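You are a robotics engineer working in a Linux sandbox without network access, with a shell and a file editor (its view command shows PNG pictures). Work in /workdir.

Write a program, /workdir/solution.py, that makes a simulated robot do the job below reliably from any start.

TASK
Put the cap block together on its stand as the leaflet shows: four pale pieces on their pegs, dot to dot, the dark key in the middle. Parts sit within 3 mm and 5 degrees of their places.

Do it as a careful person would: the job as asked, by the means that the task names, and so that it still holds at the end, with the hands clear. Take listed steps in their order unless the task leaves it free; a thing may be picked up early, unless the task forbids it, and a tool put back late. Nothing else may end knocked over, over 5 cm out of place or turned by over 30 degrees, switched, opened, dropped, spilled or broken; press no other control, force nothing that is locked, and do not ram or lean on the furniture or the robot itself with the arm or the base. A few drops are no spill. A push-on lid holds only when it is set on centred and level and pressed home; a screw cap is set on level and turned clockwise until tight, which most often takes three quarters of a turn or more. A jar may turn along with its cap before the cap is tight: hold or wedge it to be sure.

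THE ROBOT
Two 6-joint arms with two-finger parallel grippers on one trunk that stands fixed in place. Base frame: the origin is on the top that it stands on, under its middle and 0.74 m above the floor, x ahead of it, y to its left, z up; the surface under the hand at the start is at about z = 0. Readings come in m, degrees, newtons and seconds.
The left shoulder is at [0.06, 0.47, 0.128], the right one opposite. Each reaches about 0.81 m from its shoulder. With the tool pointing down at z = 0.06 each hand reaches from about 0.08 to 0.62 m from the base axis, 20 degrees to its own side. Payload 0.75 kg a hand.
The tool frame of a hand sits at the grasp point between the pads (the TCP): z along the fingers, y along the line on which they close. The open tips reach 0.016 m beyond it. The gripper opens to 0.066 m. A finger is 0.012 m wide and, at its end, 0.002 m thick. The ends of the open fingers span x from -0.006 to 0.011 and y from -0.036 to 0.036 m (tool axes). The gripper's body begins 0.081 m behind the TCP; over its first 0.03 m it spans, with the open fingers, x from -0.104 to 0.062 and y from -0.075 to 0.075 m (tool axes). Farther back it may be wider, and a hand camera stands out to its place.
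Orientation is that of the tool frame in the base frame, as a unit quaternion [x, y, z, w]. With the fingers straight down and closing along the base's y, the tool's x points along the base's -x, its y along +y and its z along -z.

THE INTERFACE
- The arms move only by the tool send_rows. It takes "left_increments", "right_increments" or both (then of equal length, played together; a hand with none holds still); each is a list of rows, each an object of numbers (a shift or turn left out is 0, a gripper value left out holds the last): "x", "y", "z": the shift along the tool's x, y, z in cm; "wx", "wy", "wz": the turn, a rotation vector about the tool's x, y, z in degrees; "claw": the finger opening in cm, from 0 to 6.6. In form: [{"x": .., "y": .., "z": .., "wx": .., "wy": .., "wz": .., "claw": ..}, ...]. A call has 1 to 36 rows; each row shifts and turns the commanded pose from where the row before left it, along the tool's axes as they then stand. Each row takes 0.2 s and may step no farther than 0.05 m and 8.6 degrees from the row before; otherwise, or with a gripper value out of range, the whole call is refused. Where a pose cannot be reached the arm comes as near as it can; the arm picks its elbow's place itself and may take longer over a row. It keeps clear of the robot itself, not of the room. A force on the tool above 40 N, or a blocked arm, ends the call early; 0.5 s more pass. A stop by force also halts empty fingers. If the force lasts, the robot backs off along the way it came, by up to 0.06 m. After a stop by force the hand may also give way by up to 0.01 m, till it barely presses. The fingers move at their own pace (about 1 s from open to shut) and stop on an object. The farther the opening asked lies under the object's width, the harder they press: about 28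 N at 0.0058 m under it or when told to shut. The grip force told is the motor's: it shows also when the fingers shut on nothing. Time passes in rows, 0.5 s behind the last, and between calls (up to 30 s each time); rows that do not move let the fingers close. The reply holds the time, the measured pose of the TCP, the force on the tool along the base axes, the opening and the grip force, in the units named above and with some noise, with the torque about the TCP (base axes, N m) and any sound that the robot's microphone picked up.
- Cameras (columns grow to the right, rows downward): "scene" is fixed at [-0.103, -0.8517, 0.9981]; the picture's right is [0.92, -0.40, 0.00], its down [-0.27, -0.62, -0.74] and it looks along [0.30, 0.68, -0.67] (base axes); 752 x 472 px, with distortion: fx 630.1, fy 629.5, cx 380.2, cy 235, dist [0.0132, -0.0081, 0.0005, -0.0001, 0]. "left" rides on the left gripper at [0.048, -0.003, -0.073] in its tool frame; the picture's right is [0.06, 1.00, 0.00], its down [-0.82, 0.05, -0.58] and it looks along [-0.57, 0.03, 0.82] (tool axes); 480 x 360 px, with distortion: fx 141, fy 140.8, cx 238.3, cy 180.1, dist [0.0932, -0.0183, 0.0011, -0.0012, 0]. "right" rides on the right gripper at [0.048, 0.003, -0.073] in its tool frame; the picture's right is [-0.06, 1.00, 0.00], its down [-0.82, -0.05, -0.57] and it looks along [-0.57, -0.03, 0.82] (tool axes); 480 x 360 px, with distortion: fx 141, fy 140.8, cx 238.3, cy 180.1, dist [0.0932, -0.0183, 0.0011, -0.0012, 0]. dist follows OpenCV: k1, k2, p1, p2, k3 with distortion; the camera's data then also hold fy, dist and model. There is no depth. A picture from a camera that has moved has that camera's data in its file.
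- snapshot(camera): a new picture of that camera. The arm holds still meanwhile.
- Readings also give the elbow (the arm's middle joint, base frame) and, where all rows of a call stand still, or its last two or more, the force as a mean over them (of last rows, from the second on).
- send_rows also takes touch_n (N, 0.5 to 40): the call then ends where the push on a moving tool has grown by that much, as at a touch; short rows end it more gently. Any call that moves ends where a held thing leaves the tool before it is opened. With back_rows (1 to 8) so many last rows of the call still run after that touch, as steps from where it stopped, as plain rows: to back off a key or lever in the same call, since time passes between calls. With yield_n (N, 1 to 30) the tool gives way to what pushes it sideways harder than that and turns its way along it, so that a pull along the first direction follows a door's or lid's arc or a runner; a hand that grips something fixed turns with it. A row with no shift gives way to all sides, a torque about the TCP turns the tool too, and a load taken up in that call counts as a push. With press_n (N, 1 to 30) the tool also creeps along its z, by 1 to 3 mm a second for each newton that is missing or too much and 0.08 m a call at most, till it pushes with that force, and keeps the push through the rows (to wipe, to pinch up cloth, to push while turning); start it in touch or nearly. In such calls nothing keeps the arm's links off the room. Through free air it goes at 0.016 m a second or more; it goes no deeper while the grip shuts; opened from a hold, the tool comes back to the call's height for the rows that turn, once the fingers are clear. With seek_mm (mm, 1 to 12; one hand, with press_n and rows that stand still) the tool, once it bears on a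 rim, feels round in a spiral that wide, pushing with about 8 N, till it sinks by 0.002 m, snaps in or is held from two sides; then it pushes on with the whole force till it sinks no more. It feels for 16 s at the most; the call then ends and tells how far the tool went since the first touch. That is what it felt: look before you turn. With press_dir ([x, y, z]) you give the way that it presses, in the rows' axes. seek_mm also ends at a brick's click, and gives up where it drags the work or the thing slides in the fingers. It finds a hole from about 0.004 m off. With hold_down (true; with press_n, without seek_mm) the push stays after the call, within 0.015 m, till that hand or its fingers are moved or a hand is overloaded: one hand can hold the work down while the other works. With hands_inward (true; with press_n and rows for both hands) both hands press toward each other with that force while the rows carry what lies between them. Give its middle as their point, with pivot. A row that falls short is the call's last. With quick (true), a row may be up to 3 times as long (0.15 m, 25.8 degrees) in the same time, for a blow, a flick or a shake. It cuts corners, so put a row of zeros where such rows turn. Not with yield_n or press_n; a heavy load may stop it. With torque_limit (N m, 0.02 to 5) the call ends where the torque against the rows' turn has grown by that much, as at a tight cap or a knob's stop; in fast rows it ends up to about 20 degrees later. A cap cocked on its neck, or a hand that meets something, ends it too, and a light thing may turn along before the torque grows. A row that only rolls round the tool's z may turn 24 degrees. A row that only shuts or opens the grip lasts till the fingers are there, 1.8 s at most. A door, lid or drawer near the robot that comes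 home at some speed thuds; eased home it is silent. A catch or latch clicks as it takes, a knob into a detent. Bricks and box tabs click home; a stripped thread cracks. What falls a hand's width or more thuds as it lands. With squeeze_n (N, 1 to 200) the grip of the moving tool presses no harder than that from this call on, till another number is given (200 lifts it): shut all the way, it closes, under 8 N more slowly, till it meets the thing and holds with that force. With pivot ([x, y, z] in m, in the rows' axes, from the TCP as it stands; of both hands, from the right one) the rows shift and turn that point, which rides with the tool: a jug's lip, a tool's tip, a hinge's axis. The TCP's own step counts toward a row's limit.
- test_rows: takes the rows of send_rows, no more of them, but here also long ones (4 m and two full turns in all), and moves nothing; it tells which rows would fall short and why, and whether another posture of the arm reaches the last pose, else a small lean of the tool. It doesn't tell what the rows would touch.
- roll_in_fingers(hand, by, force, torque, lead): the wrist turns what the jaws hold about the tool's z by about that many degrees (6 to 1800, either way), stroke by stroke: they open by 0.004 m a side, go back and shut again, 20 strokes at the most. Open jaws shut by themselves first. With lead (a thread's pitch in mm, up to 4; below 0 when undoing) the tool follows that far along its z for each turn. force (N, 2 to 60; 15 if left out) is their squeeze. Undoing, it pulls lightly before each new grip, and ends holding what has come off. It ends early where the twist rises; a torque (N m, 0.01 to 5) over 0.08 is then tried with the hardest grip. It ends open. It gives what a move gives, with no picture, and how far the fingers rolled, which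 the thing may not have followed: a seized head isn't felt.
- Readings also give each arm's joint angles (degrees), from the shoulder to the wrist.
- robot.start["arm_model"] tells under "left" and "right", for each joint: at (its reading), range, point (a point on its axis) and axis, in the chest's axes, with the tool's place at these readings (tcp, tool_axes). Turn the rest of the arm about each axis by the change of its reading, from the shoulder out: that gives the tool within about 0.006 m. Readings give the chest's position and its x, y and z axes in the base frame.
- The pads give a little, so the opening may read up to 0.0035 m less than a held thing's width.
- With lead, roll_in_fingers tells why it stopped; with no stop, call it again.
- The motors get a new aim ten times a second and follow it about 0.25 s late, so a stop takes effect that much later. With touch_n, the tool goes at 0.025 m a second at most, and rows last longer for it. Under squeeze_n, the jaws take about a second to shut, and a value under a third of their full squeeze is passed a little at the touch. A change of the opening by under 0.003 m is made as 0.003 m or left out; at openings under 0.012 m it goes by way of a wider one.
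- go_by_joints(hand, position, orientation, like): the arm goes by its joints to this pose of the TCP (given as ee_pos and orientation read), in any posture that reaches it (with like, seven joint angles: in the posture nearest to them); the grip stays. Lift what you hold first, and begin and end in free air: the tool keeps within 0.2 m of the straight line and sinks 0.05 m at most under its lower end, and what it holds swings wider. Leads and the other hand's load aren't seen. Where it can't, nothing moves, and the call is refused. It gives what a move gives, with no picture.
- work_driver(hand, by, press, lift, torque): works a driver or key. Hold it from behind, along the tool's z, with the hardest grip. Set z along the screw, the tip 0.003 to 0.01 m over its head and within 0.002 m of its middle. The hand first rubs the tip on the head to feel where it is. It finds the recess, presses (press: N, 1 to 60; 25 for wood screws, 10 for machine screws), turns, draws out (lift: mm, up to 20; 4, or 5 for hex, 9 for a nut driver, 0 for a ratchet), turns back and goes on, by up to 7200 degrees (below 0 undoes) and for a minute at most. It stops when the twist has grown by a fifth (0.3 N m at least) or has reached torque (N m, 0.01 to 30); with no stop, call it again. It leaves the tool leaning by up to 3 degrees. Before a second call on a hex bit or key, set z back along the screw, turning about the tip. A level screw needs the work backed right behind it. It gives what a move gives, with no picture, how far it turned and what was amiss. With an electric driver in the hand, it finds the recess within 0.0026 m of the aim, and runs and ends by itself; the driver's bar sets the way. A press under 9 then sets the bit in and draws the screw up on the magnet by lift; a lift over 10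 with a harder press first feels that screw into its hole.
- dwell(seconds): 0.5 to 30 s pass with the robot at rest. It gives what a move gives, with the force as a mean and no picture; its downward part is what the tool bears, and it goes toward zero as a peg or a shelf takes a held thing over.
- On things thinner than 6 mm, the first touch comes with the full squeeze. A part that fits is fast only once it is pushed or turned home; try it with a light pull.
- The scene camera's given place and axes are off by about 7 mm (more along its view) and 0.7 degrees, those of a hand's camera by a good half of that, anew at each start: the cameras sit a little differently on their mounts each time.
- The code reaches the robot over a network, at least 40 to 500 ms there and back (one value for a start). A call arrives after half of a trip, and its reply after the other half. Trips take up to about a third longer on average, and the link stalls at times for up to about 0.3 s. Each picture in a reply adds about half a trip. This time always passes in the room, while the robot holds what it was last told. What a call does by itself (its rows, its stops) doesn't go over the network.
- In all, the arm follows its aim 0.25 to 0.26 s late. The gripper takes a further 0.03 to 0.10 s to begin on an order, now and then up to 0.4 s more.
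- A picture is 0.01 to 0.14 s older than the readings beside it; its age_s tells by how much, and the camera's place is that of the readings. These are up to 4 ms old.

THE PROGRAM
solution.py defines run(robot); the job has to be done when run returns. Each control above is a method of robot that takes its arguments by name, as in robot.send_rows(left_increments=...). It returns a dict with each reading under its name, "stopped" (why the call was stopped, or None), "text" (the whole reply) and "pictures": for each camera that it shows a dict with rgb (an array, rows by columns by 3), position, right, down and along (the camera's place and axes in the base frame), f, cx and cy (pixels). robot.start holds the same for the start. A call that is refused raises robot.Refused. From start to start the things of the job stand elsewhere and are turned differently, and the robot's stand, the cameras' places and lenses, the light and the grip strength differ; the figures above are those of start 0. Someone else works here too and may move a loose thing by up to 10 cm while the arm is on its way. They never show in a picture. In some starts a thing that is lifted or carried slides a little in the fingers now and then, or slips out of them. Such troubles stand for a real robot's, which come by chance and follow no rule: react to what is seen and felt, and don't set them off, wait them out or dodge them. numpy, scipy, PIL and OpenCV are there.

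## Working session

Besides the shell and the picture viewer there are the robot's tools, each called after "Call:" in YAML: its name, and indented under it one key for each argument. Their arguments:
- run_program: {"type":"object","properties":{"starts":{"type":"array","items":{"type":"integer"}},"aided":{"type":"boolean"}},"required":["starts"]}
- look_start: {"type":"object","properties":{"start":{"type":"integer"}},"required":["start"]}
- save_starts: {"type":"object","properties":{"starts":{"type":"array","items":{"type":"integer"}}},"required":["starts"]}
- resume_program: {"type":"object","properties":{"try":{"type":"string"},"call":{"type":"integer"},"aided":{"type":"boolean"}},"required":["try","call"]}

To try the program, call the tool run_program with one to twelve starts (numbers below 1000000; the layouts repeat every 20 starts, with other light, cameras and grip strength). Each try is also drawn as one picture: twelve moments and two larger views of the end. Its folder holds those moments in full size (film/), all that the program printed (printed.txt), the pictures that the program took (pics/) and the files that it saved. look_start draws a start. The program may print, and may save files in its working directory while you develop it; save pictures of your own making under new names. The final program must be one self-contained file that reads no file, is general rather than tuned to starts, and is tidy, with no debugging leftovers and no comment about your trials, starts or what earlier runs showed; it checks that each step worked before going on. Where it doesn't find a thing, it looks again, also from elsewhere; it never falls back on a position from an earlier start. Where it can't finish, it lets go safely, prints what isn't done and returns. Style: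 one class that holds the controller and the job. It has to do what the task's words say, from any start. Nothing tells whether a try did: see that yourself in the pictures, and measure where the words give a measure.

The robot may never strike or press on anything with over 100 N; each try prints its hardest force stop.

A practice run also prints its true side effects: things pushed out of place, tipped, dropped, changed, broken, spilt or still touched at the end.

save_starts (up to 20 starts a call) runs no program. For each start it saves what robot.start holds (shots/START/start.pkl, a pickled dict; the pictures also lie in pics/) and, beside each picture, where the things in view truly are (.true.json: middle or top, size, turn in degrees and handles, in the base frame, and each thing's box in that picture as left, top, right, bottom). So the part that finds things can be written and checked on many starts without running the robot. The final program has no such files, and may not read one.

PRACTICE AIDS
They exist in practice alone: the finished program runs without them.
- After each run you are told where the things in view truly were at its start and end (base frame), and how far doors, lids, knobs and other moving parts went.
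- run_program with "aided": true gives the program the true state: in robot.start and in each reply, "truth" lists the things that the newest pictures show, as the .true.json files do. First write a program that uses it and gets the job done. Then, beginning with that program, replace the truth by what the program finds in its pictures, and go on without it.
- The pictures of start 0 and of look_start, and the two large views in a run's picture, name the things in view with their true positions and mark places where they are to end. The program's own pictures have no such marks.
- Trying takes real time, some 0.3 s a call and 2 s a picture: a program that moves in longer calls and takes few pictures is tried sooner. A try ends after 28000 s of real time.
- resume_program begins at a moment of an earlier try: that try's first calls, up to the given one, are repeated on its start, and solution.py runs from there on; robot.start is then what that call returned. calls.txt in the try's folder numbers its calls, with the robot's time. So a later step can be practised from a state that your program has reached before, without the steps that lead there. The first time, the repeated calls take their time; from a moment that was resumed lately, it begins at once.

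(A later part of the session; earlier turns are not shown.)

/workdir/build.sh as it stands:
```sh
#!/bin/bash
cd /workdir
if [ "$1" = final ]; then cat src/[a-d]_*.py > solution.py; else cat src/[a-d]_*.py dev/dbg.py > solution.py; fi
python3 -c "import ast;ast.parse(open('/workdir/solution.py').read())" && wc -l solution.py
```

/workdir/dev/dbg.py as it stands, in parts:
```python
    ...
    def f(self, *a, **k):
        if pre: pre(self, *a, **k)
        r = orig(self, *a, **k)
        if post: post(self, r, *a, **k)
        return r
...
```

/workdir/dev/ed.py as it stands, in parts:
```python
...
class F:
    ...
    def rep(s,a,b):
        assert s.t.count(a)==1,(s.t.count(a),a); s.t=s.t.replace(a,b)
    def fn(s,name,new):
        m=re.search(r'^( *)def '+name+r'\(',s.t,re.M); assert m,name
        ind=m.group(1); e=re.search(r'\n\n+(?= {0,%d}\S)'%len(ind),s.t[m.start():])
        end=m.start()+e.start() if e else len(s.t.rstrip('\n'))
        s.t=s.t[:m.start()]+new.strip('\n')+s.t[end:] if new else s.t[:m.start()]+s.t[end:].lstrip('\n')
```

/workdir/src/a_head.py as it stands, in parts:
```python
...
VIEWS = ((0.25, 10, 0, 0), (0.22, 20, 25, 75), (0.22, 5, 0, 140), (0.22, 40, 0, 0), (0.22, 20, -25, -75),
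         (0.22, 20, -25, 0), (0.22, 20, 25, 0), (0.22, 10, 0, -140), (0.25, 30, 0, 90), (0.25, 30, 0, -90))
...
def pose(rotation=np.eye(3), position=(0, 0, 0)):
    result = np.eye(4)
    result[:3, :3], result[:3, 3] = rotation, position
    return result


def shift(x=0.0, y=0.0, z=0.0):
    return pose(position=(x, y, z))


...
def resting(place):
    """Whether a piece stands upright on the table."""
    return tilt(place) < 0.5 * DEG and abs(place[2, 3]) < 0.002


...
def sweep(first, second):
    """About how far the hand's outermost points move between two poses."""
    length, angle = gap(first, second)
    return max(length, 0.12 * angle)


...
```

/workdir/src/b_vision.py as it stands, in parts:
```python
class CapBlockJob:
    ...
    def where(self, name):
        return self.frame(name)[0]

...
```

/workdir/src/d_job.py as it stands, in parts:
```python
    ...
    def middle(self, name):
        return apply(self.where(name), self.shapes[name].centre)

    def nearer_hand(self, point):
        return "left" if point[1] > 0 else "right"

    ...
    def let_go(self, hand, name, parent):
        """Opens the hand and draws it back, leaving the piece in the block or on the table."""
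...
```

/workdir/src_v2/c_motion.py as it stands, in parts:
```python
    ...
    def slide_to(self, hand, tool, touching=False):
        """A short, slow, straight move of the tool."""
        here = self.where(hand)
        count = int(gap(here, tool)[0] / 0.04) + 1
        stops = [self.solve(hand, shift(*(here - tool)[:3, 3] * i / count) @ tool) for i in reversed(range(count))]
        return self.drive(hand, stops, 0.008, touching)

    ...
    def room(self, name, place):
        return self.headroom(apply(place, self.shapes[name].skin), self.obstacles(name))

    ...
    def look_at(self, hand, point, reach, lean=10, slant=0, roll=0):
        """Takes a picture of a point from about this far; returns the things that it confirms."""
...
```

```bash
cd /workdir; cat src/c_motion.py
```

```text
    # ---- Moving -----------------------------------------------------------------------------

    def solve(self, hand, tool):
        """The joint readings at which the tool truly has this pose."""
        return arm_joints(hand, invert(self.value[hand + " base"]) @ tool) - self.value[hand]

    def tool_at(self, hand, joints):
        return self.value[hand + " base"] @ arm_frames(hand, joints + self.value[hand])[0]

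    def take_reply(self, hand, reply):
        self.reply = reply
        joints = arm_joints(hand, self.read_tool(hand))
        self.loosen(hand, np.eye(6) * (0.06 * DEG) ** 2 * np.abs(joints - self.joints[hand]).max())
        self.joints[hand] = joints

    def command_joints(self, hand, joints):
        """Sends the arm to these joint readings outright, which also makes its commanded pose known."""
        self.heading[hand] = np.clip((joints - self.joints[hand]) / DEG, -1, 1)
        self.command[hand] = tool = arm_frames(hand, joints + self.sag[hand])[0]
        self.take_reply(hand, self.robot.go_by_joints(
            hand=hand, position=tool[:3, 3].tolist(), orientation=Rotation.from_matrix(tool[:3, :3]).as_quat().tolist(),
            like=np.insert(joints / DEG, 2, 0).tolist()))

    def send(self, hand, rows, **options):
        """Plays rows; tells whether they ran to their end."""
        for first in range(0, len(rows), 36):
            self.take_reply(hand, self.robot.send_rows(**{hand + "_increments": rows[first:first + 36]}, **options))
            if self.reply["stopped"]:
                self.command_joints(hand, self.joints[hand])
                return False
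        return True

    def path(self, hand, stops, stride):
        """Joint readings along these stops, about a stride apart, easing in and out."""
        stops = np.array([start + (end - start) * share for start, end in zip(stops, stops[1:])
                          for share in (0, 0.25, 0.5, 0.75)] + [stops[-1]])
        tools = [arm_frames(hand, joints)[0] for joints in stops]
        steps = np.maximum([sweep(*pair) for pair in zip(tools, tools[1:])], 0.2 * np.abs(np.diff(stops, axis=0)).max(1))
        along = np.r_[0, np.cumsum(steps + 1e-9)]
        eased = along[-1] * (1 - np.cos(np.linspace(0, np.pi, int(along[-1] / stride) + 2)[1:])) / 2
        return np.array([np.interp(eased, along, angles) for angles in stops.T]).T

    def drive(self, hand, stops, stride=0.02, touching=False):
        """Moves through these joint readings, making up for each joint's sag and friction."""
        rows, last = [], self.joints[hand]
        for joints in self.path(hand, [last] + stops, stride):
            self.heading[hand] = np.clip(self.heading[hand] + (joints - last) / (0.06 * DEG), -1, 1)
            command = arm_frames(hand, joints + self.sag[hand] + self.heading[hand] * FRICTION)[0]
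            rows += rows_between(self.command[hand], command)
            self.command[hand], last = command, joints
        if not self.send(hand, rows + [{}] * 2):
            return False
        if not touching:
            lag = arm_joints(hand, self.command[hand]) - self.joints[hand] - self.heading[hand] * FRICTION
            self.sag[hand] = np.clip(0.3 * self.sag[hand] + 0.7 * lag, SAG - DEG, SAG + DEG)
        return True

    def slide_to(self, hand, tool, touching=False):
        """A short, slow, straight move of the tool."""
        here = self.where(hand)
        count = int(gap(here, tool)[0] / 0.04) + 1
        stops = [self.solve(hand, shift(*(here - tool)[:3, 3] * i / count) @ tool) for i in reversed(range(count))]
        return self.drive(hand, stops, 0.008, touching)

    def settle(self, hand, tool, tolerance):
        """Corrects the tool's pose until it is within tolerance; height and angles matter less."""
        for _ in range(4):
            here = self.where(hand)
            miss = (here - tool)[:3, 3] * (1, 1, 0.4)
            if max(np.linalg.norm(miss), 0.07 * gap(here, tool)[1]) < tolerance:
                return True
            if not self.slide_to(hand, tool):
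                break
        return False

    def set_fingers(self, hand, opening):
        self.send(hand, [{"claw": 100 * opening}, {}, {}])

    # ---- Planning ---------------------------------------------------------------------------

    def obstacles(self, ignoring=None, built=()):
        """Solids in the way, each with the pose that takes points into its frame; some pieces as if built in."""
        result = [(pose(), self.mast)]
        if self.leaflet is not None:
            result.append((invert(self.leaflet), solid(LEAFLET, [(-0.265, 0, 0.134)])))
        for name in set(self.known()) - self.doubted - {ignoring}:
            if name in built:
                result.append((invert(self.where("stand")), self.shapes[name].planes - (0, 0, 0, 0.004)))
            elif self.parent[name] not in SIDE:
                shape = self.shapes[name]
                result.append((invert(self.where(name)), shape.bulk if name == "stand" else shape.planes))
        return result

    def clearance(self, points, obstacles):
        return min(distance(planes, apply(inward, points)).min() for inward, planes in obstacles)

    def headroom(self, points, obstacles):
        """The clearance from the table as well."""
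        return min(self.clearance(points, obstacles), points[:, 2].min())

    def room(self, name, place):
        return self.headroom(apply(place, self.shapes[name].skin), self.obstacles(name))

    def stretch_to(self, hand, tool, elbow):
        """Joint readings for a tool position, and how far the tool leans outward to keep the elbow this bent."""
        outward = unit((tool[:3, 3] - self.pivot(hand + " base")) * (1, 1, 0))
        for lean in np.arange(0, 31, 2) * DEG:
            joints = self.solve(hand, about(tool[:3, 3], lean * np.cross(outward, UP)) @ tool)
            if joints[2] > elbow:
                return (joints if reachable(joints) else None), lean
        return None, 0.0

    def route(self, hand, end):
        """Stops on a clear way to these joint readings, or None. A load is kept low, an empty hand high."""
        start, load, obstacles = self.joints[hand], self.held(hand), self.obstacles()
        points = np.r_[finger_points(self.opening(hand)), self.body]
        if load:
            points = np.r_[points, apply(self.value[load], self.shapes[load].skin)]
        sure = len(self.known()) == len(THINGS) and not self.doubted
        level = 0.025 if sure and load else HEIGHT + 0.025 if sure else HEIGHT + STAND_TOP + 0.025
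        direct = [self.tool_at(hand, joints) for joints in np.linspace(start, end, 11)]
        count = int(sum(map(sweep, direct, direct[1:])) / LATTICE) + 1
        direct = [self.tool_at(hand, joints) for joints in np.linspace(start, end, count + 1)]
        first, last = (0, 0, 0), (count, 0, 0)
        rooms = {node: self.headroom(apply(direct[node[0]], points), obstacles) for node in (first, last)}

        @lru_cache(None)
        def visit(node):
            """The joint readings at a node (along, outward, up), and the cost of a step through it."""
            tool = direct[node[0]]
            outward = unit((tool[:3, 3] - self.pivot(hand + " base")) * (1, 1, 0))
            elbow = min(45 * DEG, np.interp(node[0], (0, count), (start[2], end[2])) - DEG)
            joints, lean = self.stretch_to(hand, shift(*LATTICE * (node[1] * outward + node[2] * UP)) @ tool, elbow)
            if joints is None:
                return None, np.inf
            placed = apply(self.tool_at(hand, joints), points)
            room, above = self.headroom(placed, obstacles), placed[:, 2].min() - level
            needed = min(0.018, *(free - 0.003 + 0.003 * np.linalg.norm(np.subtract(node, at))
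                                  for at, free in rooms.items()))
            cost = 1 + (max(0.032 - room, 0) / 0.008) ** 2 + max(-200 * above, 15 * above * bool(load))
            return joints, cost + (lean / (12 * DEG)) ** 2 if room > needed else np.inf

        queue, came_from = [(0.0, 0.0, first, None)], {}
        while queue and last not in came_from and len(came_from) < 6000 and rooms[last] > -0.002:
            _, cost, node, previous = heapq.heappop(queue)
            if node in came_from:
                continue
            came_from[node] = previous
            for step in product((0, 1), (-1, 0, 1), (-1, 0, 1)):
                onward = tuple(a + b for a, b in zip(node, step))
                if onward[0] <= count and onward not in came_from and visit(onward)[1] < np.inf:
                    total = cost + visit(onward)[1] * np.linalg.norm(step)
                    heapq.heappush(queue, (total + 2.5 * np.linalg.norm(np.subtract(onward, last)), total, onward, node))
        if last not in came_from:
            return None
        stops, node = [end], came_from[last]
        while node != first:
            stops, node = [visit(node)[0]] + stops, came_from[node]
        return stops

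    def travel(self, hand, tool):
        """Takes the tool through free air to this pose, with the other arm out of the way."""
        if self.working not in (None, hand):
            self.park(self.working)
        self.working, end = hand, self.solve(hand, tool)
        stops = reachable(end) and self.route(hand, end)
        return bool(stops) and self.drive(hand, stops)

    def parking(self, hand):
        return pose(DOWN, (0.28, 0.47 * SIDE[hand], 0.3))

    def park(self, hand):
        if not any(self.travel(hand, self.parking(hand)) for _ in range(3)):
            raise RuntimeError(f"the {hand} arm doesn't get out of the way")
        self.working = None

    def look_at(self, hand, point, reach, lean=10, slant=0, roll=0):
        """Takes a picture of a point from about this far; returns the things that it confirms."""
        offset, points = np.asarray(point) - self.pivot(hand + " base"), np.r_[finger_points(OPEN), self.body]
        for more in range(0, 45, 5):
            axes = (turn(z=np.arctan2(offset[1], offset[0])) @ turn(y=-(lean + more) * DEG)
                    @ turn(x=slant * DEG) @ DOWN @ turn(z=roll * DEG))
            tool = pose(axes, point) @ shift(-0.03, 0, 0.073 - reach)
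            if reachable(self.solve(hand, tool)) and self.headroom(apply(tool, points), self.obstacles()) > 0.025:
                return self.observe(hand) if self.travel(hand, tool) else set()
        return set()

    def hover(self, name, place, tool):
        """The tool drawn back from a piece until its tips are above it."""
        top = apply(place, self.shapes[name].corners)[:, 2].max()
        return tool @ shift(z=min((top + 0.028 - apply(tool, (0, 0, 0.016))[2]) / tool[2, 2], -0.02))

    def release_height(self, name, grip):
        """How far above its place a piece is let go: the fingers can't follow the key into its slot."""
        return max(HEIGHT + 0.002 - apply(grip, finger_points(OPEN))[:, 2].min(), 0) if name == "key" else 0.0

    def ease(self, hand, tools):
        """How easily an arm goes through these tool poses; -inf if it can't."""
        joints = np.array([self.solve(hand, tool) for tool in tools])
        if not reachable(joints) or np.abs(np.diff(joints, axis=0)).max() > 60 * DEG:
            return -np.inf
        stretch = max(45 - joints[:, 2].min() / DEG, 0)
        return -np.arccos(-tools[0][2, 2]) - (stretch / 20) ** 2 - 0.05 * abs(joints[0, 5])

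    def rate(self, hand, name, grip, place, obstacles, least=0.001):
        """How well a hand can take or leave a piece at a place (None: in the block); -inf if it can't."""
        lift = (0, 0, 0.03)
        if place is None:
            lift = np.subtract(STAGING[name], (0, 0, self.release_height(name, grip)))
            place = self.where("stand") @ shift(z=self.release_height(name, grip))
        tool = place @ grip
        if tool[2, 2] > -0.5:
            return -np.inf
        hover = self.hover(name, place, tool)
        ease = self.ease(hand, [tool, hover, shift(*lift) @ tool])
        if ease == -np.inf:
            return ease
        points = np.r_[finger_points(OPEN), self.body]
        room = min([self.headroom(apply(tool + (hover - tool) * share, points), obstacles) for share in (0, 0.3, 0.6, 1)]
                   + [distance(self.shapes[name].planes, apply(grip, self.body)).min()])
        return ease + 150 * min(room, 0.014) if room > least else -np.inf

    def options(self, name, place, among=None, built=()):
        """Ratings of the hands and grips that suit a piece at a place, best first."""
        obstacles, grips = self.obstacles(name, built), self.shapes[name].grips
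        ratings = [(self.rate(hand, name, grips[index][0], place, obstacles) - grips[index][1]
                    - self.setbacks[name, hand, index], (hand, index))
                   for hand, index in among or product(SIDE, range(len(grips)))]
        return {option: rating for rating, option in sorted(ratings, reverse=True) if rating > -np.inf}

    def free_spots(self, name, near):
        """Upright poses on the table with room all round, those nearest to a point first."""
        shape, obstacles = self.shapes[name], self.obstacles(name)
        grid = product(np.arange(0.1, 0.45, 0.04), np.arange(-0.32, 0.33, 0.04))
        for (x, y), yaw in product(sorted(grid, key=lambda xy: np.hypot(*(xy - near[:2]))), range(0, 360, 45)):
            spot = pose(turn(z=yaw * DEG), (x, y, 0)) @ shape.upright
            if self.clearance(apply(spot, shape.skin), obstacles) > 0.035:
                yield spot

    def plan_carry(self, name, aside):
        """The hand, grip and goal for a piece's next move; the goal is a spot on the table if no grip does it all."""
        takes, puts = self.options(name, self.where(name)), self.options(name, None)
        choices = [(takes[option] + puts[option], option, None) for option in takes if option in puts and not aside]
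        if takes and puts and not choices:
            for spot in self.free_spots(name, self.where("stand")[:3, 3]):
                leaves = self.options(name, spot, list(takes)[:16])
                retakes = leaves and self.options(name, spot, list(puts)[:8])
                if retakes:
                    onward = max(retakes[option] + puts[option] for option in retakes)
                    choices.append(max((takes[o] + leaves[o] + onward, o, spot) for o in leaves))
                if len(choices) >= 25:
                    break
        if not choices:
            return None
        _, (hand, index), spot = max(choices, key=lambda choice: choice[0])
        return SimpleNamespace(hand=hand, index=index, grip=self.shapes[name].grips[index][0], spot=spot)

    def plan_stroke(self, name, place, strokes, opening):
        """The best hand and stroke out of these, each a list of tool poses; None if none is clear and in reach."""
        obstacles, points, choices = self.obstacles(name), np.r_[finger_points(opening), self.body], []
        for hand, tools in product(SIDE, strokes):
            poses = [self.hover(name, place, tools[0])] + tools + [tools[-1] @ shift(z=-0.04)]
            rating = self.ease(hand, poses)
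            room = rating > -np.inf and min(self.headroom(apply(tool, points), obstacles) for tool in poses)
            if room > 0.003:
                choices.append((rating + 150 * min(room, 0.014), hand, tools))
        if not choices:
            return None
        _, hand, tools = max(choices, key=lambda choice: choice[0])
        return SimpleNamespace(hand=hand, opening=opening, tools=[invert(place) @ tool for tool in tools])

    def plan_righting(self, name, place):
        """A stroke that rolls a fallen piece onto its foot by its upper edge, as a book is pulled from a shelf."""
        shape, obstacles, inverted = self.shapes[name], self.obstacles(name), tilt(place) > 150 * DEG
        if tilt(place) < 60 * DEG or apply(place, shape.corners)[:, 2].min() > 0.004:
            return None
        foot = np.array([1.0, 0, 0]) if inverted else -UP
        ahead = unit(place[:3, :3] @ foot * (1, 1, 0))
        axis = np.cross(UP, ahead)
        across = place[:3, :3].T @ axis
        top = unit(np.cross(foot, across))
        edge = shape.corners[(shape.corners @ (top + foot)).argmax()]
        touch = edge - 0.006 * foot + across * (across @ (shape.centre - edge))
        rolled, tips = place, [apply(place, touch + 0.008 * top)]
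        while (rolled[:3, :3] @ foot)[2] > -np.cos(14 * DEG):
            if self.clearance(apply(rolled, shape.skin), obstacles) < 0.002 or len(tips) > 30:
                return None
            tips.append(apply(rolled, touch - 0.003 * top) - 0.003 * UP)
            corners = apply(rolled, shape.corners)
            rolled = about(corners[(corners @ (UP - 0.04 * ahead)).argmin()], 5 * DEG * axis) @ rolled
        strokes = [[pose(turn(*lean * DEG * axis) @ np.c_[ahead, axis, UP] @ DOWN @ turn(z=roll * DEG), tip)
                    @ shift(z=-0.016) for tip in tips] for lean, roll in product((15, 25, 35), (90, -90))]
        return self.plan_stroke(name, place, strokes, 0.0)

    def plan_push(self, name):
        """A stroke that slides a piece to where it can be gripped or righted, or else off the stand."""
        shape, place, obstacles = self.shapes[name], self.where(name), self.obstacles(name)
        skin, middle, fingers = apply(place, shape.skin), self.middle(name), finger_points(PUSH_OPENING)
        propped = skin[:, 2].min() > 0.004 or self.clearance(skin, obstacles) < -0.002
        for length, ahead in product((0.04, 0.07, 0.1, 0.14, 0.18), ring(1, 1, count=24)):
            goal, axis = shift(*length * ahead) @ place, np.cross(UP, ahead)
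            rooms = [self.clearance(skin + ahead * step, obstacles) for step in np.arange(0, length + 0.001, 0.01)]
            if min(rooms) < min(rooms[0] - 0.003, 0.004) or rooms[-1] < 0.015:
                continue
            strokes = []
            for lean, roll in product((20, 35, 5), (0, 180)):
                axes = turn(*-lean * DEG * axis) @ np.c_[ahead, axis, UP] @ DOWN @ turn(z=roll * DEG)
                tool = pose(axes, (*middle[:2], max(skin[:, 2].min(), 0) + 0.026))
                while distance(shape.planes, apply(invert(place) @ tool, fingers)).min() < 0.008:
                    tool = shift(*-0.003 * ahead) @ tool
                strokes.append([shift(*ahead * step) @ tool for step in np.arange(0, length + 0.011, 0.01)])
            stroke = self.plan_stroke(name, place, strokes, PUSH_OPENING)
            if stroke and (propped or self.plan_righting(name, goal) or self.options(name, goal)):
                return stroke
        return None
```

```bash
cd /workdir; cat src/d_job.py; cat dev/dbg.py; cat dev/ev.sh; cat dev/resume.py; cat dev/ed.py; cat dev/off.py; cat dev/show.py
```

```text
    # ---- The job ----------------------------------------------------------------------------

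    def middle(self, name):
        return apply(self.where(name), self.shapes[name].centre)

    def nearer_hand(self, point):
        return "left" if point[1] > 0 else "right"

    def seated(self, name):
        return name not in self.doubted and self.parent[name] == "stand"

    def look_round(self, name):
        """Looks at a piece from several sides, until two pictures running bear out its pose."""
        hand, agreed = self.nearer_hand(self.middle(name)), 0
        for view in VIEWS:
            expected = self.where(name)
            if name in self.look_at(hand, self.middle(name), *view):
                agreed = agreed + 1 if name == "key" and resting(expected) and resting(self.where(name)) or sweep(expected, self.where(name)) < 0.015 else 0
            if agreed == 2 or name in self.doubted:
                break
        return agreed == 2

    def find(self, name):
        """Sweeps the table with the cameras until a thing is seen, and seen again from other sides."""
        last = self.middle(name) * (1, 1, 0) + 0.05 * UP if name in self.value else np.array([0.3, 0.0, 0.05])
        points = [np.array((x, y, 0.05)) for x, y in product((0.1, 0.24, 0.38, 0.5), (-0.3, -0.1, 0.1, 0.3))]
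        points.sort(key=lambda point: (self.nearer_hand(point) != self.working, np.linalg.norm(point - last)))
        for reach, roll in ((0.27, 0), (0.22, 90), (0.22, -90)):
            for point in [last] + points:
                if (name in self.look_at(self.nearer_hand(point), point, reach, 0, 0, roll)
                        and (name == "stand" or self.look_round(name))):
                    return
            if self.working:
                self.park(self.working)
            if name in self.observe("scene") and self.look_round(name):
                return
        raise RuntimeError(f"the {name} is not to be seen")

    def survey(self):
        """Finds everything, and calibrates each arm by looking at the stand from several sides."""
        for hand in sorted(SIDE, key=lambda hand: -abs(self.reply[hand + "_ee_pos"][1])):
            self.set_fingers(hand, OPEN)
            self.command_joints(hand, self.solve(hand, self.parking(hand)))
        self.observe("scene")
        scene, views = self.view, []
        self.leaflet = find_leaflet([(scene, self.where("scene camera"))])
        if "stand" not in self.value:
            self.find("stand")
        for hand in SIDE:
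            shown = (self.view for way in VIEWS if "stand" in self.look_at(hand, self.middle("stand"), *way))
            shown = list(islice(shown, 5))
            if len(shown) < 3:
                raise RuntimeError(f"the {hand} hand's camera doesn't show the stand")
            views += [(view, self.tool_at(hand, view.joints) @ self.value[hand + " camera"]) for view in shown]
        self.leaflet = find_leaflet(views + [(scene, self.where("scene camera"))])

    def still_holds(self, hand, name):
        """Whether the piece is still between the fingers; if not, the hand opens and draws back."""
        if self.parent[name] != hand:
            return False
        if self.opening(hand) > 0.04 and self.reply[hand + "_grasp_force"] > 5:
            return True
        self.attach(name, None)
        self.doubted.add(name)
        self.set_fingers(hand, OPEN)
        self.draw_back(hand, 0.06)
        return False

    def draw_back(self, hand, length):
        """Draws the tool straight back, as far as the reach allows."""
        for tool in (self.where(hand) @ shift(z=-back) for back in np.arange(length, 0, -0.01)):
            if reachable(self.solve(hand, tool)):
                self.slide_to(hand, tool)
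                return

    def lift(self, hand, name):
        """Lifts a gripped piece, easing it away first from anything on the table that it stands close to."""
        tool, obstacles = self.where(hand), self.obstacles(name)
        points = np.r_[apply(self.where(name), self.shapes[name].skin), apply(tool, finger_points(self.opening(hand)))]
        aside = max(np.r_[np.zeros((1, 3)), ring(0.012, 0.012, count=12)],
                    key=lambda step: min(self.clearance(points + step, obstacles), 0.008))
        if aside.any() and points[:, 2].min() < 0.02:
            tool = shift(*aside) @ tool
            self.slide_to(hand, shift(z=0.006) @ tool, touching=True)
        if self.still_holds(hand, name):
            self.slide_to(hand, shift(z=0.03) @ tool)

    def come_down(self, hand, name, grip, shares):
        """Nears a tool pose on a piece in stages, looking at each; backs off if the piece isn't as expected."""
        expected = self.where(name)
        hover = self.hover(name, expected, expected @ grip)
        if not self.travel(hand, hover):
            return False
        for share in shares + (None,):
            if name not in self.observe(hand):
                self.doubted.add(name)
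                break
            tool = self.where(name) @ grip
            length, angle = gap(tool, expected @ grip)
            if length > 0.012 or angle > 8 * DEG:
                break
            if share is None:
                return True
            tool = tool + (self.hover(name, self.where(name), tool) - tool) * share
            self.settle(hand, tool, 0.002)
            if gap(self.where(hand), tool)[0] > 0.006:
                break
        self.slide_to(hand, hover)
        return False

    def pick(self, hand, name, grip):
        if not self.come_down(hand, name, grip, (0.75, 0.4, 0.0)):
            return False
        self.set_fingers(hand, 0)
        self.attach(name, hand)
        self.loosen(name, spread(2, 2))
        if self.still_holds(hand, name):
            self.observe(hand)
            self.lift(hand, name)
        return self.check_load(hand, name)

    def check_load(self, hand, name):
        """Whether the piece is felt and seen in the hand."""
        return self.still_holds(hand, name) and any(name in self.observe(hand) for _ in range(2))

    def tool_for(self, name, place):
        """The tool pose that brings the held piece to a place."""
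        return place @ invert(self.value[name])

    def bring(self, hand, name, place):
        """Carries the held piece through free air to a place."""
        for _ in range(3):
            arrived = self.travel(hand, self.tool_for(name, place))
            if not self.check_load(hand, name):
                return False
            if arrived:
                return True
        return False

    def in_block(self, name):
        """Where the foot of a piece is, in the stand's frame."""
        foot = self.shapes[name].centre * (1, 1, 0)
        return apply(invert(self.where("stand")) @ self.where(name), foot) - foot

    def align(self, hand, name, offset, tolerance):
        """Holds a piece at an offset from its place in the block, checked by pictures."""
        for _ in range(3):
            if self.rate(hand, name, invert(self.value[name]), None, self.obstacles(name), -0.003) == -np.inf:
                return False
            self.settle(hand, self.tool_for(name, self.where("stand") @ offset), tolerance)
            if not self.check_load(hand, name):
                return False
            miss = (self.where(hand) - self.tool_for(name, self.where("stand") @ offset))[:3, 3] * (1, 1, 0.4)
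            if np.linalg.norm(miss) < 1.5 * tolerance:
                break
        return np.linalg.norm(miss) < 0.004

    def press_to(self, hand, name, offset):
        """Moves a held piece toward an offset from its place, in touch or not; returns the height it gets to."""
        self.slide_to(hand, self.tool_for(name, self.where("stand") @ offset), touching=True)
        return self.in_block(name)[2]

    def feel_in(self, hand, name):
        """Rubs a piece round on whatever it bears on until it sinks; returns the height it gets to."""
        down = self.read_tool(hand)[2, :3] * -1
        if self.send(hand, [{}] * 3, press_n=8, seek_mm=4, press_dir=down.tolist()):
            self.command_joints(hand, self.joints[hand])
        return self.in_block(name)[2]

    def insert(self, hand, name):
        """Brings a held piece from its staging place onto its pegs, or into its slot."""
        outward = unit(np.array(STAGING[name]) * (1, 1, 0))
        mouth = HEIGHT if name == "key" else PEG_TOP
        above, near, within = (shift(*out * outward[:2], mouth + up)
                               for out, up in ((0.005, 0.015), (0.001, 0.006), (0.0005, -0.009)))
        for _ in range(4):
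            if not (self.align(hand, name, above, 0.002) and self.align(hand, name, near, 0.0012)):
                return False
            height, end = self.press_to(hand, name, within), self.release_height(name, invert(self.value[name]))
            if height > mouth - 0.003 and self.check_load(hand, name):
                height = self.feel_in(hand, name)
            for push in (0.001, 0.005, 0.01, 0.016):
                if end + 0.0015 < height < mouth - 0.003 and self.still_holds(hand, name):
                    height = self.press_to(hand, name, shift(z=end - push))
            if not (self.check_load(hand, name) or self.held(hand)):
                return False
            if self.in_block(name)[2] < end + 0.0025:
                return True
            self.press_to(hand, name, shift(z=mouth + 0.015))
        return False

    def let_go(self, hand, name, parent):
        """Opens the hand and draws it back, leaving the piece in the block or on the table."""
        self.drive(hand, [self.joints[hand]], touching=True)
        tool, place = self.where(hand), self.where(name)
        self.set_fingers(hand, OPEN)
        if parent:
            self.assume(name, parent, pose(), spread(0.3, 0.5))
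        else:
            self.assume(name, None, pose(turn(z=turn_vector(place)[2]), place[:3, 3] * (1, 1, 0)), on_table(2, 2))
        self.draw_back(hand, gap(tool, self.hover(name, place, tool))[0])
        if name not in self.observe(hand):
            self.doubted.add(name)

    def set_on_table(self, hand, name, spots):
        """Stands the held piece on the first of these spots that it can be brought to."""
        obstacles = self.obstacles(name)
        suited = (spot for spot in spots if self.parent[name] == hand
                  and self.rate(hand, name, invert(self.value[name]), spot, obstacles) > -np.inf)
        for spot in islice(suited, 4):
            if self.travel(hand, self.tool_for(name, shift(z=0.03) @ spot)):
                self.check_load(hand, name)
                for height in (0.008, -0.004):
                    if self.still_holds(hand, name):
                        self.slide_to(hand, self.tool_for(name, shift(z=height) @ spot), touching=height < 0)
                if self.still_holds(hand, name):
                    self.let_go(hand, name, None)
            self.still_holds(hand, name)
        if self.parent[name] == hand:
            raise RuntimeError(f"there is nowhere to set the {name} down")

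    def carry(self, name, aside=False):
        """Takes a piece into the block or, if need be, to a better spot; tells whether there was a way to try."""
        plan = self.plan_carry(name, aside)
        if plan is None:
            return False
        hand = plan.hand
        self.setbacks[name, hand, plan.index] += 0.15
        if (self.pick(hand, name, plan.grip) and plan.spot is None
                and self.bring(hand, name, self.where("stand") @ shift(*STAGING[name])) and self.insert(hand, name)):
            self.let_go(hand, name, "stand")
        elif self.held(hand):
            planned = [] if plan.spot is None else [plan.spot]
            self.set_on_table(hand, name, chain(planned, self.free_spots(name, self.middle(name))))
        return True

    def nudge(self, name):
        """Rights or slides a piece that can't be gripped; tells whether there was a way to try."""
        plan = self.plan_righting(name, self.where(name)) or self.plan_push(name)
        if plan is None:
            return False
        hand = plan.hand
        if self.come_down(hand, name, plan.tools[0], (1.0,)):
            tools = [self.where(name) @ tool for tool in plan.tools]
            self.set_fingers(hand, plan.opening)
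            if self.settle(hand, tools[0], 0.002) or gap(self.where(hand), tools[0])[0] < 0.004:
                self.drive(hand, [self.solve(hand, tool) for tool in tools[1:]], 0.003, touching=True)
            self.draw_back(hand, 0.07)
            self.set_fingers(hand, OPEN)
            self.doubted.add(name)
        return True

    def advance(self, name):
        """One move toward building a piece in. Pieces that the block would shut in are set aside first."""
        later = sorted(PIECES[PIECES.index(name) + 1:], key=lambda other: np.linalg.norm(self.in_block(other)))
        near = [other for other in later if not self.seated(other)
                and np.linalg.norm(self.middle(other) - self.middle("stand")) < 0.22]
        shut_in = (other for other in near
                   if not self.options(other, self.where(other), built=PIECES[:PIECES.index(other)]))
        if not (any(self.carry(other, aside=True) for other in shut_in) or self.carry(name) or self.nudge(name)
                or any(self.carry(other, aside=True) for other in self.random.permutation(later).tolist())):
            raise RuntimeError(f"there is no way to take hold of the {name}")

    def press_key(self):
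        """Presses the key home with the shut fingertips; tells whether it is felt to be flush."""
        stand, tips = self.where("stand"), finger_points(0)
        strokes = []
        for heading, lean in product(ring(1, 1, count=8), (0, 12, 24)):
            axis = np.cross(UP, heading)
            axes = turn(*lean * DEG * axis) @ np.c_[heading, axis, UP] @ DOWN
            lowest = axes @ tips[(tips @ axes[2]).argmin()]
            strokes.append([pose(axes, apply(stand, (0, 0, HEIGHT + 0.012)) - lowest)])
        plan = self.plan_stroke("key", stand, strokes, 0.0)
        if not (plan and self.come_down(plan.hand, "key", plan.tools[0], ())):
            return False
        self.set_fingers(plan.hand, 0)
        for depth in (0, 0.017, 0.024):
            self.slide_to(plan.hand, self.where("stand") @ shift(z=-depth) @ plan.tools[0], touching=depth > 0)
            height = apply(invert(self.where("stand")) @ self.where(plan.hand), tips)[:, 2].min() - HEIGHT
            if height < 0.0015:
                break
        self.draw_back(plan.hand, 0.04)
        self.set_fingers(plan.hand, OPEN)
        if abs(height) > 0.0028:
            self.doubted.add("key")
        return "key" not in self.doubted

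    def inspect(self):
        """Whether every piece is seen in its place."""
        unseen = set(PIECES)
        for hand, (_, *angles) in product(sorted(SIDE, key=lambda hand: hand != self.working), VIEWS):
            unseen -= self.look_at(hand, self.middle("stand") + HEIGHT * UP, 0.15, *angles)
            if not unseen:
                break
        self.doubted |= unseen
        return all(map(self.seated, PIECES))

    def build(self):
        self.survey()
        for _ in range(MOVES):
            missing = [name for name in PIECES if name in self.doubted or name not in self.value]
            if missing:
                self.find(missing[0])
            elif not all(map(self.seated, PIECES)):
                self.advance(next(name for name in PIECES if not self.seated(name)))
            elif self.press_key() and self.inspect():
                return
        raise RuntimeError("the block doesn't come together")

    def withdraw(self):
        """Sets down whatever is still held, and parks the arm."""
        hand = self.working
        if hand and self.held(hand):
            name = self.held(hand)
            self.set_on_table(hand, name, self.free_spots(name, self.middle(name)))
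        if hand:
            self.park(hand)

    def run(self):
        for step in (self.build, self.withdraw):
            try:
                step()
            except (RuntimeError, self.robot.Refused) as trouble:
                print(f"Not done: {trouble}.")
        loose = [name for name in PIECES if name not in self.value or not self.seated(name)]
        print("Not in the block: " + ", ".join(loose) + "." if loose else "The cap block is together.")


def run(robot):
    CapBlockJob(robot).run()


# ================= development logging =================
import pickle, time, traceback
np.set_printoptions(precision=2, suppress=True, linewidth=220)
_LOG = []
_out, _file = print, open('dbg.txt', 'w')
def print(*a):
    _out(*a, file=_file, flush=True)
    if str(a[0]).startswith(('Not ', 'The cap', 'Traceback', '!')): _out(*a)
_KEEP = ('joints', 'command', 'sag', 'heading', 'mount', 'doubted', 'working', 'key_evidence', 'leaflet', 'setbacks', 'value', 'parent', 'covariance')
import copy
def _wrap(method, post=None, pre=None):
    orig = getattr(CapBlockJob, method)
    def f(self, *a, **k):
        if pre: pre(self, *a, **k)
        r = orig(self, *a, **k)
        if post: post(self, r, *a, **k)
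        return r
    setattr(CapBlockJob, method, f)
def _rel(self, n):
    R = invert(self.where('stand')) @ self.where(n)
    return f"{n} blk {self.in_block(n)*1000} {turn_vector(R)/DEG}"
def _drive(self, r, hand, stops, stride=0.02, touching=False):
    T = self.tool_at(hand, stops[-1]); H = self.where(hand); n = self.held(hand)
    _LOG.append(dict(kind='drive', hand=hand, goal=stops[-1], q=self.joints[hand], cmd=arm_joints(hand, self.command[hand]), heading=self.heading[hand].copy(), touching=touching, load=n, stride=stride))
    print(f"  #{self._n} t{self.reply['time_s']:.0f} drive {hand[0]} {'T' if touching else ' '} at {H[:3,3]*1000} miss {(H-T)[:3,3]*1000} {turn_vector(H@invert(T))/DEG} F{np.array(self.reply[hand+'_wrist_force']).round()}", '' if r else 'STOPPED', _rel(self, n) if n and self.misfit(n) < 0.13 else '')
def _reply(self, r, hand, reply):
    self._n += 1
    if reply['stopped']: print('  STOP', reply['stopped'][:110])
    for l in reply['text'].split('\n'):
        if not l.startswith(('left', 'right', 'chest', 'time_s', 'stopped', 'stops so far')): print('  TEXT', l[:200])
    for k in reply:
        if 'sound' in k or 'heard' in k: print('  SOUND', reply[k])
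def _view_pre(self, camera):
    self._n += 1; self._pre = dict(kind='view', n=self._n, camera=camera, belief=self.belief(), doubted=set(self.doubted), joints=dict(self.joints), mount=self.mount, reply={k: v for k, v in self.reply.items() if k != 'pictures'}); self._m = None
def _fitw(self, r, view, names, tries):
    if self._m is None: self._m = r
def _obs(self, r, camera):
    self._pre['after'] = self.belief(); self._pre['doubted_after'] = set(self.doubted); self._pre['leaflet'] = self.leaflet; self._pre['state'] = {k: copy.copy(getattr(self, k)) for k in _KEEP if hasattr(self, k)}; _LOG.append(self._pre)
    n = self.held(camera) if camera in SIDE else None
    print(f" #{self._n} see {camera}", {k[:2]: f'{m.hits}/{m.tested}' for k, m in self._m.items() if m.tested}, sorted(k[:2] for k in r), ('DOUBT', self.doubted) if self.doubted else '',
          (f"grip {invert(self.value[n])[:3,3]*1000} {turn_vector(invert(self.value[n])[:3,:3]@self._grip[:3,:3].T)/DEG} w{self.opening(camera)} " + (_rel(self, n) if self.misfit(n) < 0.13 else '')) if n else '')
def _plan(self, r, name, aside):
    if r: self._grip = r.grip
    print('PLAN', name, 'ASIDE' if aside else '', self.middle(name)*1000, r and (r.hand, 'toolz', r.grip[:3, 2], 'toolx', r.grip[:3, 0], 'at', r.grip[:3, 3]*1000, r.spot is not None and (r.spot[:3, 3], turn_vector(r.spot)/DEG)))
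def _search(self, r, view, name):
    if r: print('  found', name, self.middle(name)*1000, turn_vector(self.where(name))/DEG, 'up', self.where(name)[2,:3], self.parent[name], 'free' if self.covariance[SLOT[name],SLOT[name]][0,0] > 1e-6 else '')
def _refit(self, r, view, name):
    m = self.match(view, name, 3)
    print('  refit', name, r, m.hits, m.tested)
_wrap('drive', _drive); _wrap('take_reply', _reply); _wrap('take_view', pre=_view_pre); _wrap('fit_widely', _fitw); _wrap('observe', _obs)
_wrap('plan_carry', _plan); _wrap('search', _search); _wrap('refit', _refit)
_wrap('set_fingers', lambda s, r, h, o: print(f"  #{s._n} fingers", h, o, s.opening(h), s.reply[h+'_grasp_force']))
_wrap('let_go', lambda s, r, h, n, p: print('LETGO', _rel(s, n), 'misfit', round(s.misfit(n)*1000, 2)))
_wrap('pick', lambda s, r, h, n, g: print('PICK', n, r))
_wrap('insert', lambda s, r, h, n: print('INSERT', n, r))
_wrap('feel_in', lambda s, r, h, n: print(f'  #{s._n} FEEL t', s.reply['time_s'], _rel(s, n)))
_wrap('weigh_key', lambda s, r, v: print('  keyev', round(s.key_evidence, 1), round(turn_vector(s.where('key'))[2]/DEG)))
_wrap('press_key', lambda s, r: print('PRESSKEY', r))
_wrap('inspect', lambda s, r: print('INSPECT', r))
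_wrap('plan_push', lambda s, r, n: print('PLANPUSH', n, r and (r.hand, (s.where(n)@r.tools[0])[:3,3]*1000, (s.where(n)@r.tools[-1])[:3,3]*1000)))
_wrap('nudge', pre=lambda s, n: print('NUDGE', n, s.middle(n)*1000, s.where(n)[2,:3]))
_wrap('find', pre=lambda s, n: print('FIND', n))
_wrap('route', lambda s, r, h, e: print('  NO ROUTE' if r is None else f'  route {len(r)} top {max(s.tool_at(h, j)[2, 3] for j in r):.3f}', f'cpu {time.process_time()-s._t:.1f}'), pre=lambda s, *a: setattr(s, '_t', time.process_time()))
def _misfit(self, name):
    c = self.shapes[name].skin
    return np.linalg.norm(apply(invert(self.where("stand")) @ self.where(name), c) - c, axis=1).max()
CapBlockJob.misfit = _misfit
CapBlockJob._n = 0
def run(robot):
    t = time.process_time()
    if '_STATE' in globals():
        job = CapBlockJob(SimpleNamespace(start=_START)); job.robot = robot; job.reply = robot.start; job.__dict__.update(_STATE); job._grip = np.eye(4); job.survey = lambda: None
    else:
        job = CapBlockJob(robot)
    try:
        _test(job) if '_test' in globals() else job.run()
    except Exception:
        print(traceback.format_exc())
    for n in PIECES:
        if n in job.value and 'stand' in job.value: print('END', _rel(job, n))
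    if 'stand' in job.value: print('END stand', job.where('stand')[:3, 3]*1000, turn_vector(job.where('stand'))/DEG, 'cpu', round(time.process_time()-t), 'calls', job._n)
    _out('cpu', round(time.process_time()-t))
    pickle.dump(_LOG, open('log.pkl', 'wb'))
#!/bin/bash
# events of a batch
for d in /workdir/runs/$1*; do echo "== $(basename $d): $(grep -E "PICK .* False|INSERT .* False|^FEEL| FEEL|left the tool|passed its limit|blocked|FIND|NO ROUTE|NUDGE|PRESSKEY False|INSPECT False|Not done|ASIDE|\]\)\)\)$|Traceback" $d/dbg.txt | sed -E 's/.*(left the tool|passed its limit|blocked).*/\U\1/; s/.*FEEL.* ([a-z]+ side|brow|nape|key) blk.*/feel-\1/; s/^PLAN (.*side|brow|nape|key) +ASIDE.*/aside-\1/; s/^PLAN (.*side|brow|nape|key) .*/via-\1/; s/^NUDGE ([a-z ]*).*/NUDGE \1/; s/ cpu.*//; s/ side//' | uniq -c | awk '{c=$1; $1=""; printf "%s%s;", $0, (c>1?"*"c:"")}')"; done
# usage: resume.py RUN N [testfile]  -> writes solution.py that goes on from view N of that run
from off import *
import base64,subprocess
subprocess.run('/workdir/build.sh')
e=load_run(sys.argv[1])[int(sys.argv[2])]
st=e.get('state') or dict(value=e['after'][0],parent=e['after'][1],covariance=e['after'][2],joints=e['joints'],mount=e['mount'],doubted=e['doubted_after'],leaflet=e.get('leaflet'),working=e['camera'],sag={h:SAG for h in SIDE},heading={h:np.zeros(6) for h in SIDE},command={h:arm_frames(h,e['joints'][h]+SAG)[0] for h in SIDE})
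s=pickle.load(open('/workdir/shots/0/start.pkl','rb'))
s={k:v for k,v in s.items() if k!='text'}
s['pictures']={c:{k:v for k,v in p.items() if k!='rgb'} for c,p in s['pictures'].items()}
with open('/workdir/solution.py','a') as f:
    f.write("import base64\n_STATE,_START=pickle.loads(base64.b64decode(%r))\n"%base64.b64encode(pickle.dumps((st,s))))
    if len(sys.argv)>3: f.write(open(sys.argv[3]).read())
import re
class F:
    def __init__(s,p): s.p='/workdir/src/'+p if not p.startswith('/') else p; s.t=open(s.p).read()
    def __enter__(s): return s
    def __exit__(s,*a):
        if a[0] is None: open(s.p,'w').write(s.t)
    def rep(s,a,b):
        assert s.t.count(a)==1,(s.t.count(a),a); s.t=s.t.replace(a,b)
    def fn(s,name,new):
        m=re.search(r'^( *)def '+name+r'\(',s.t,re.M); assert m,name
        ind=m.group(1); e=re.search(r'\n\n+(?= {0,%d}\S)'%len(ind),s.t[m.start():])
        end=m.start()+e.start() if e else len(s.t.rstrip('\n'))
        s.t=s.t[:m.start()]+new.strip('\n')+s.t[end:] if new else s.t[:m.start()]+s.t[end:].lstrip('\n')
import sys,time,pickle,json,os
src=''.join(open('/workdir/src/'+f).read() for f in sorted(os.listdir('/workdir/src')) if f.endswith('.py') and f[0] in 'abcd')
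exec(compile(src,'sol','exec'))
from mont import mont
np.set_printoptions(precision=4,suppress=True,linewidth=200)
def truth_poses(things,shapes):
    out={};k=0
    for t in things:
        nm=t['name'].split()[0]
        if nm=='cap': continue
        if nm=='side': nm=['green side','black side'][k]; k+=1
        if nm=='block': nm='key'
        c=shapes[nm].centre*[1,1,0]
        out[nm]=pose(turn(z=(t['yaw']+90)*DEG),t['centre'][:2]+[0])@shift(*-c)
    return out
def err(job,nm,W):
    P=job.where(nm); c=job.shapes[nm].centre
    y=turn_vector(invert(W)@P)[2]/DEG
    if nm=='key': y=(y+90)%180-90
    return np.r_[(apply(P,c)-apply(W,c))*1000,y].round(1)
def overlay(job,view,scale=1):
    im=cv2.resize(view.rgb.astype(np.uint8),None,fx=scale,fy=scale,interpolation=cv2.INTER_CUBIC)
    I=invert(job.where(view.camera+' camera'))
    for nm in job.known():
        for V in [job.shapes[nm].corners]+[m.corners for m,_,_ in job.visible_dots(view,nm)]:
            l=outline(view,apply(I@job.where(nm),V))
            if l: cv2.polylines(im,[np.int32(((l.pixels+0.5)*scale-0.5)*16)],True,(255,0,255) if nm not in job.doubted else (0,255,255),1,cv2.LINE_AA,4)
    cs,_=cv2.findContours(np.uint8(view.covered>0),cv2.RETR_LIST,cv2.CHAIN_APPROX_SIMPLE)
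    cv2.polylines(im,[c*scale for c in cs],True,(0,120,0),1)
    return im
class Fake:
    def __init__(s,start): s.start=start; s.pic=None
    def snapshot(s,camera): return {'pictures':{camera:s.pic}}
def see(job,cam,pic,r=None):
    job.robot.pic=pic
    if r is not None: job.reply=r
    out=job.observe(cam)
    return out,job.take_view(cam)
import glob
def load_run(path):
    path=glob.glob('/workdir/runs/'+path+'*')[0] if not os.path.isdir(path) else path
    L=[e for e in pickle.load(open(path+'/log.pkl','rb')) if e['kind']=='view']
    files={c:sorted(glob.glob(f'{path}/pics/*_{c}.png'))[1:] for c in ('scene','left','right')}
    for e in L: e['file']=files[e['camera']].pop(0)
    return {e['n']:e for e in L}
def picture(e):
    p=json.load(open(e['file'][:-3]+'json')); p['rgb']=cv2.imread(e['file'])[...,::-1].copy(); return p
_job=None
def job_at(e,after=False):
    global _job
    if _job is None: _job=CapBlockJob(Fake(pickle.load(open('/workdir/shots/0/start.pkl','rb'))))
    job=_job; job.restore(e['after'] if after else e['belief']); job.doubted=set(e['doubted_after'] if after else e['doubted']); job.joints=dict(e['joints']); job.mount=e['mount']; job.reply=e['reply']; job.robot.pic=picture(e); job.leaflet=e.get('leaflet')
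    return job
def marks(job,view,scale=1,mask=None):
    base=view.rgb if mask is None else view.rgb*0.6+view.masks[mask][...,None]*[0,0,100]
    im=cv2.resize(np.clip(base,0,255).astype(np.uint8),None,fx=scale,fy=scale,interpolation=cv2.INTER_CUBIC)
    C=job.where(view.camera+' camera'); I=invert(C)
    for nm in job.known():
        sh=job.shapes[nm]; l=outline(view,apply(I@job.where(nm),job.traced(nm) if hasattr(job,'traced') else sh.corners))
        if not l: continue
        use=l.inside&job.in_sight(view,nm,apply(C,l.points),l.pixels,True)
        t,f=find_edges(view,view.masks[sh.paint],l.pixels,l.outward,3,nm!='stand')
        for p,u,a,b in zip(l.pixels,use,t,f):
            cv2.circle(im,tuple(np.int32(((p+.5)*scale-.5)*16)),16,(90,90,200) if not u else (255,0,0) if not b else (0,255,0) if abs(a)<1 else (255,255,0),-1,cv2.LINE_AA,4)
    return im
from off import *
R=load_run(sys.argv[1]); ims=[]; ns=list(map(int,sys.argv[2:])); sc=float(os.environ.get('S',1.3))
for n in ns:
    e=R[n]; job=job_at(e,not os.environ.get('RE'))
    if os.environ.get('RE'): print(n,job.observe(e['camera']))
    v=job.take_view(e['camera']); ims.append(marks(job,v,sc,os.environ.get('M')))
mont(ims,'../v/a.png',3 if len(ns)!=4 else 2,labels=ns)
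```

```bash
cd /workdir/src; PYTHONPATH=../dev python3 - <<'E'
from ed import F
with F('d_job.py') as f:
    f.fn('look_round','''
    def look_round(self, name):
        """Looks at a piece from several sides, until two pictures running bear out its pose."""
        hand, agreed = self.nearer_hand(self.middle(name)), 0
        for view in VIEWS:
            before = self.where(name)
            if name in self.look_at(hand, self.middle(name), *view):
                after = self.where(name)
                steady = sweep(before, after) < 0.015 or resting(before) and resting(after)
                agreed = agreed + 1 if steady else 0
            if agreed == 2 or name in self.doubted:
                break
        return agreed == 2
''')
    f.rep('''        if self.parent[name] == hand:
            raise RuntimeError(f"there is nowhere to set the {name} down")
''','''        if self.parent[name] == hand:
            drop = next(z for z in np.arange(0, 1, 0.002) if self.room(name, shift(z=-z) @ self.where(name)) < 0)
            self.slide_to(hand, shift(z=-drop) @ self.where(hand), touching=True)
            self.let_go(hand, name, None)
            self.doubted.add(name)
''')
    f.rep('''"""Stands the held piece on the first of these spots that it can be brought to."""''','''"""Stands the held piece on the first of these spots that it can be brought to, or else right below."""''')
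E
cd ..; ./build.sh; ls runs | tail -30; dev/ev.sh 012
```

```text
1528 solution.py
004_start8
005_start1
006_start0
007_start0
008_start0
009_start21
009_start22
009_start23
009_start24
009_start25
009_start26
010_start27
010_start28
010_start29
010_start30
010_start31
010_start32
011_start31
012_start33
012_start34
012_start35
012_start36
012_start37
012_start38
012_start39
012_start40
012_start42
012_start44
012_start46
012_start51
== 012_start33:  FIND black; via-nape; feel-nape; NUDGE nape; aside-key; feel-black;
== 012_start34:  via-green; feel-green; via-black;
== 012_start35:  FIND stand; FIND green; via-black;
== 012_start36:  FIND stand; FIND green; FIND black; feel-brow; NUDGE black; FIND black; via-black; LEFT THE TOOL*2; FIND black; via-black; LEFT THE TOOL; FIND black; via-black; LEFT THE TOOL*2; FIND black; PICK green False; FIND green; via-black;
== 012_start37:  FIND green; PICK nape False; feel-green; via-black; via-key; LEFT THE TOOL; FIND key; NUDGE key; PASSED ITS LIMIT; FIND key; via-key; PICK key False;
== 012_start38:  FIND green; feel-green; via-black*2; via-key;
== 012_start39:  via-green;
== 012_start40:  feel-brow; via-green; via-black;
== 012_start42:  FIND stand; FIND nape; FIND black; PICK brow False; FIND brow; FIND nape; via-green; LEFT THE TOOL; PICK key False; FIND key;
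== 012_start44:  FIND black; via-green; LEFT THE TOOL; FIND green; LEFT THE TOOL; PICK green False; FIND green; via-green; LEFT THE TOOL; PICK green False; FIND green; feel-black; LEFT THE TOOL; PICK key False; FIND key; LEFT THE TOOL; PICK key False; FIND key;
== 012_start46:  FIND stand; FIND black; Not done: the black is not to be seen.;
== 012_start51:  FIND brow; FIND green; feel-brow; feel-nape; via-green; via-black; NUDGE nape; aside-green; INSERT green False;
```

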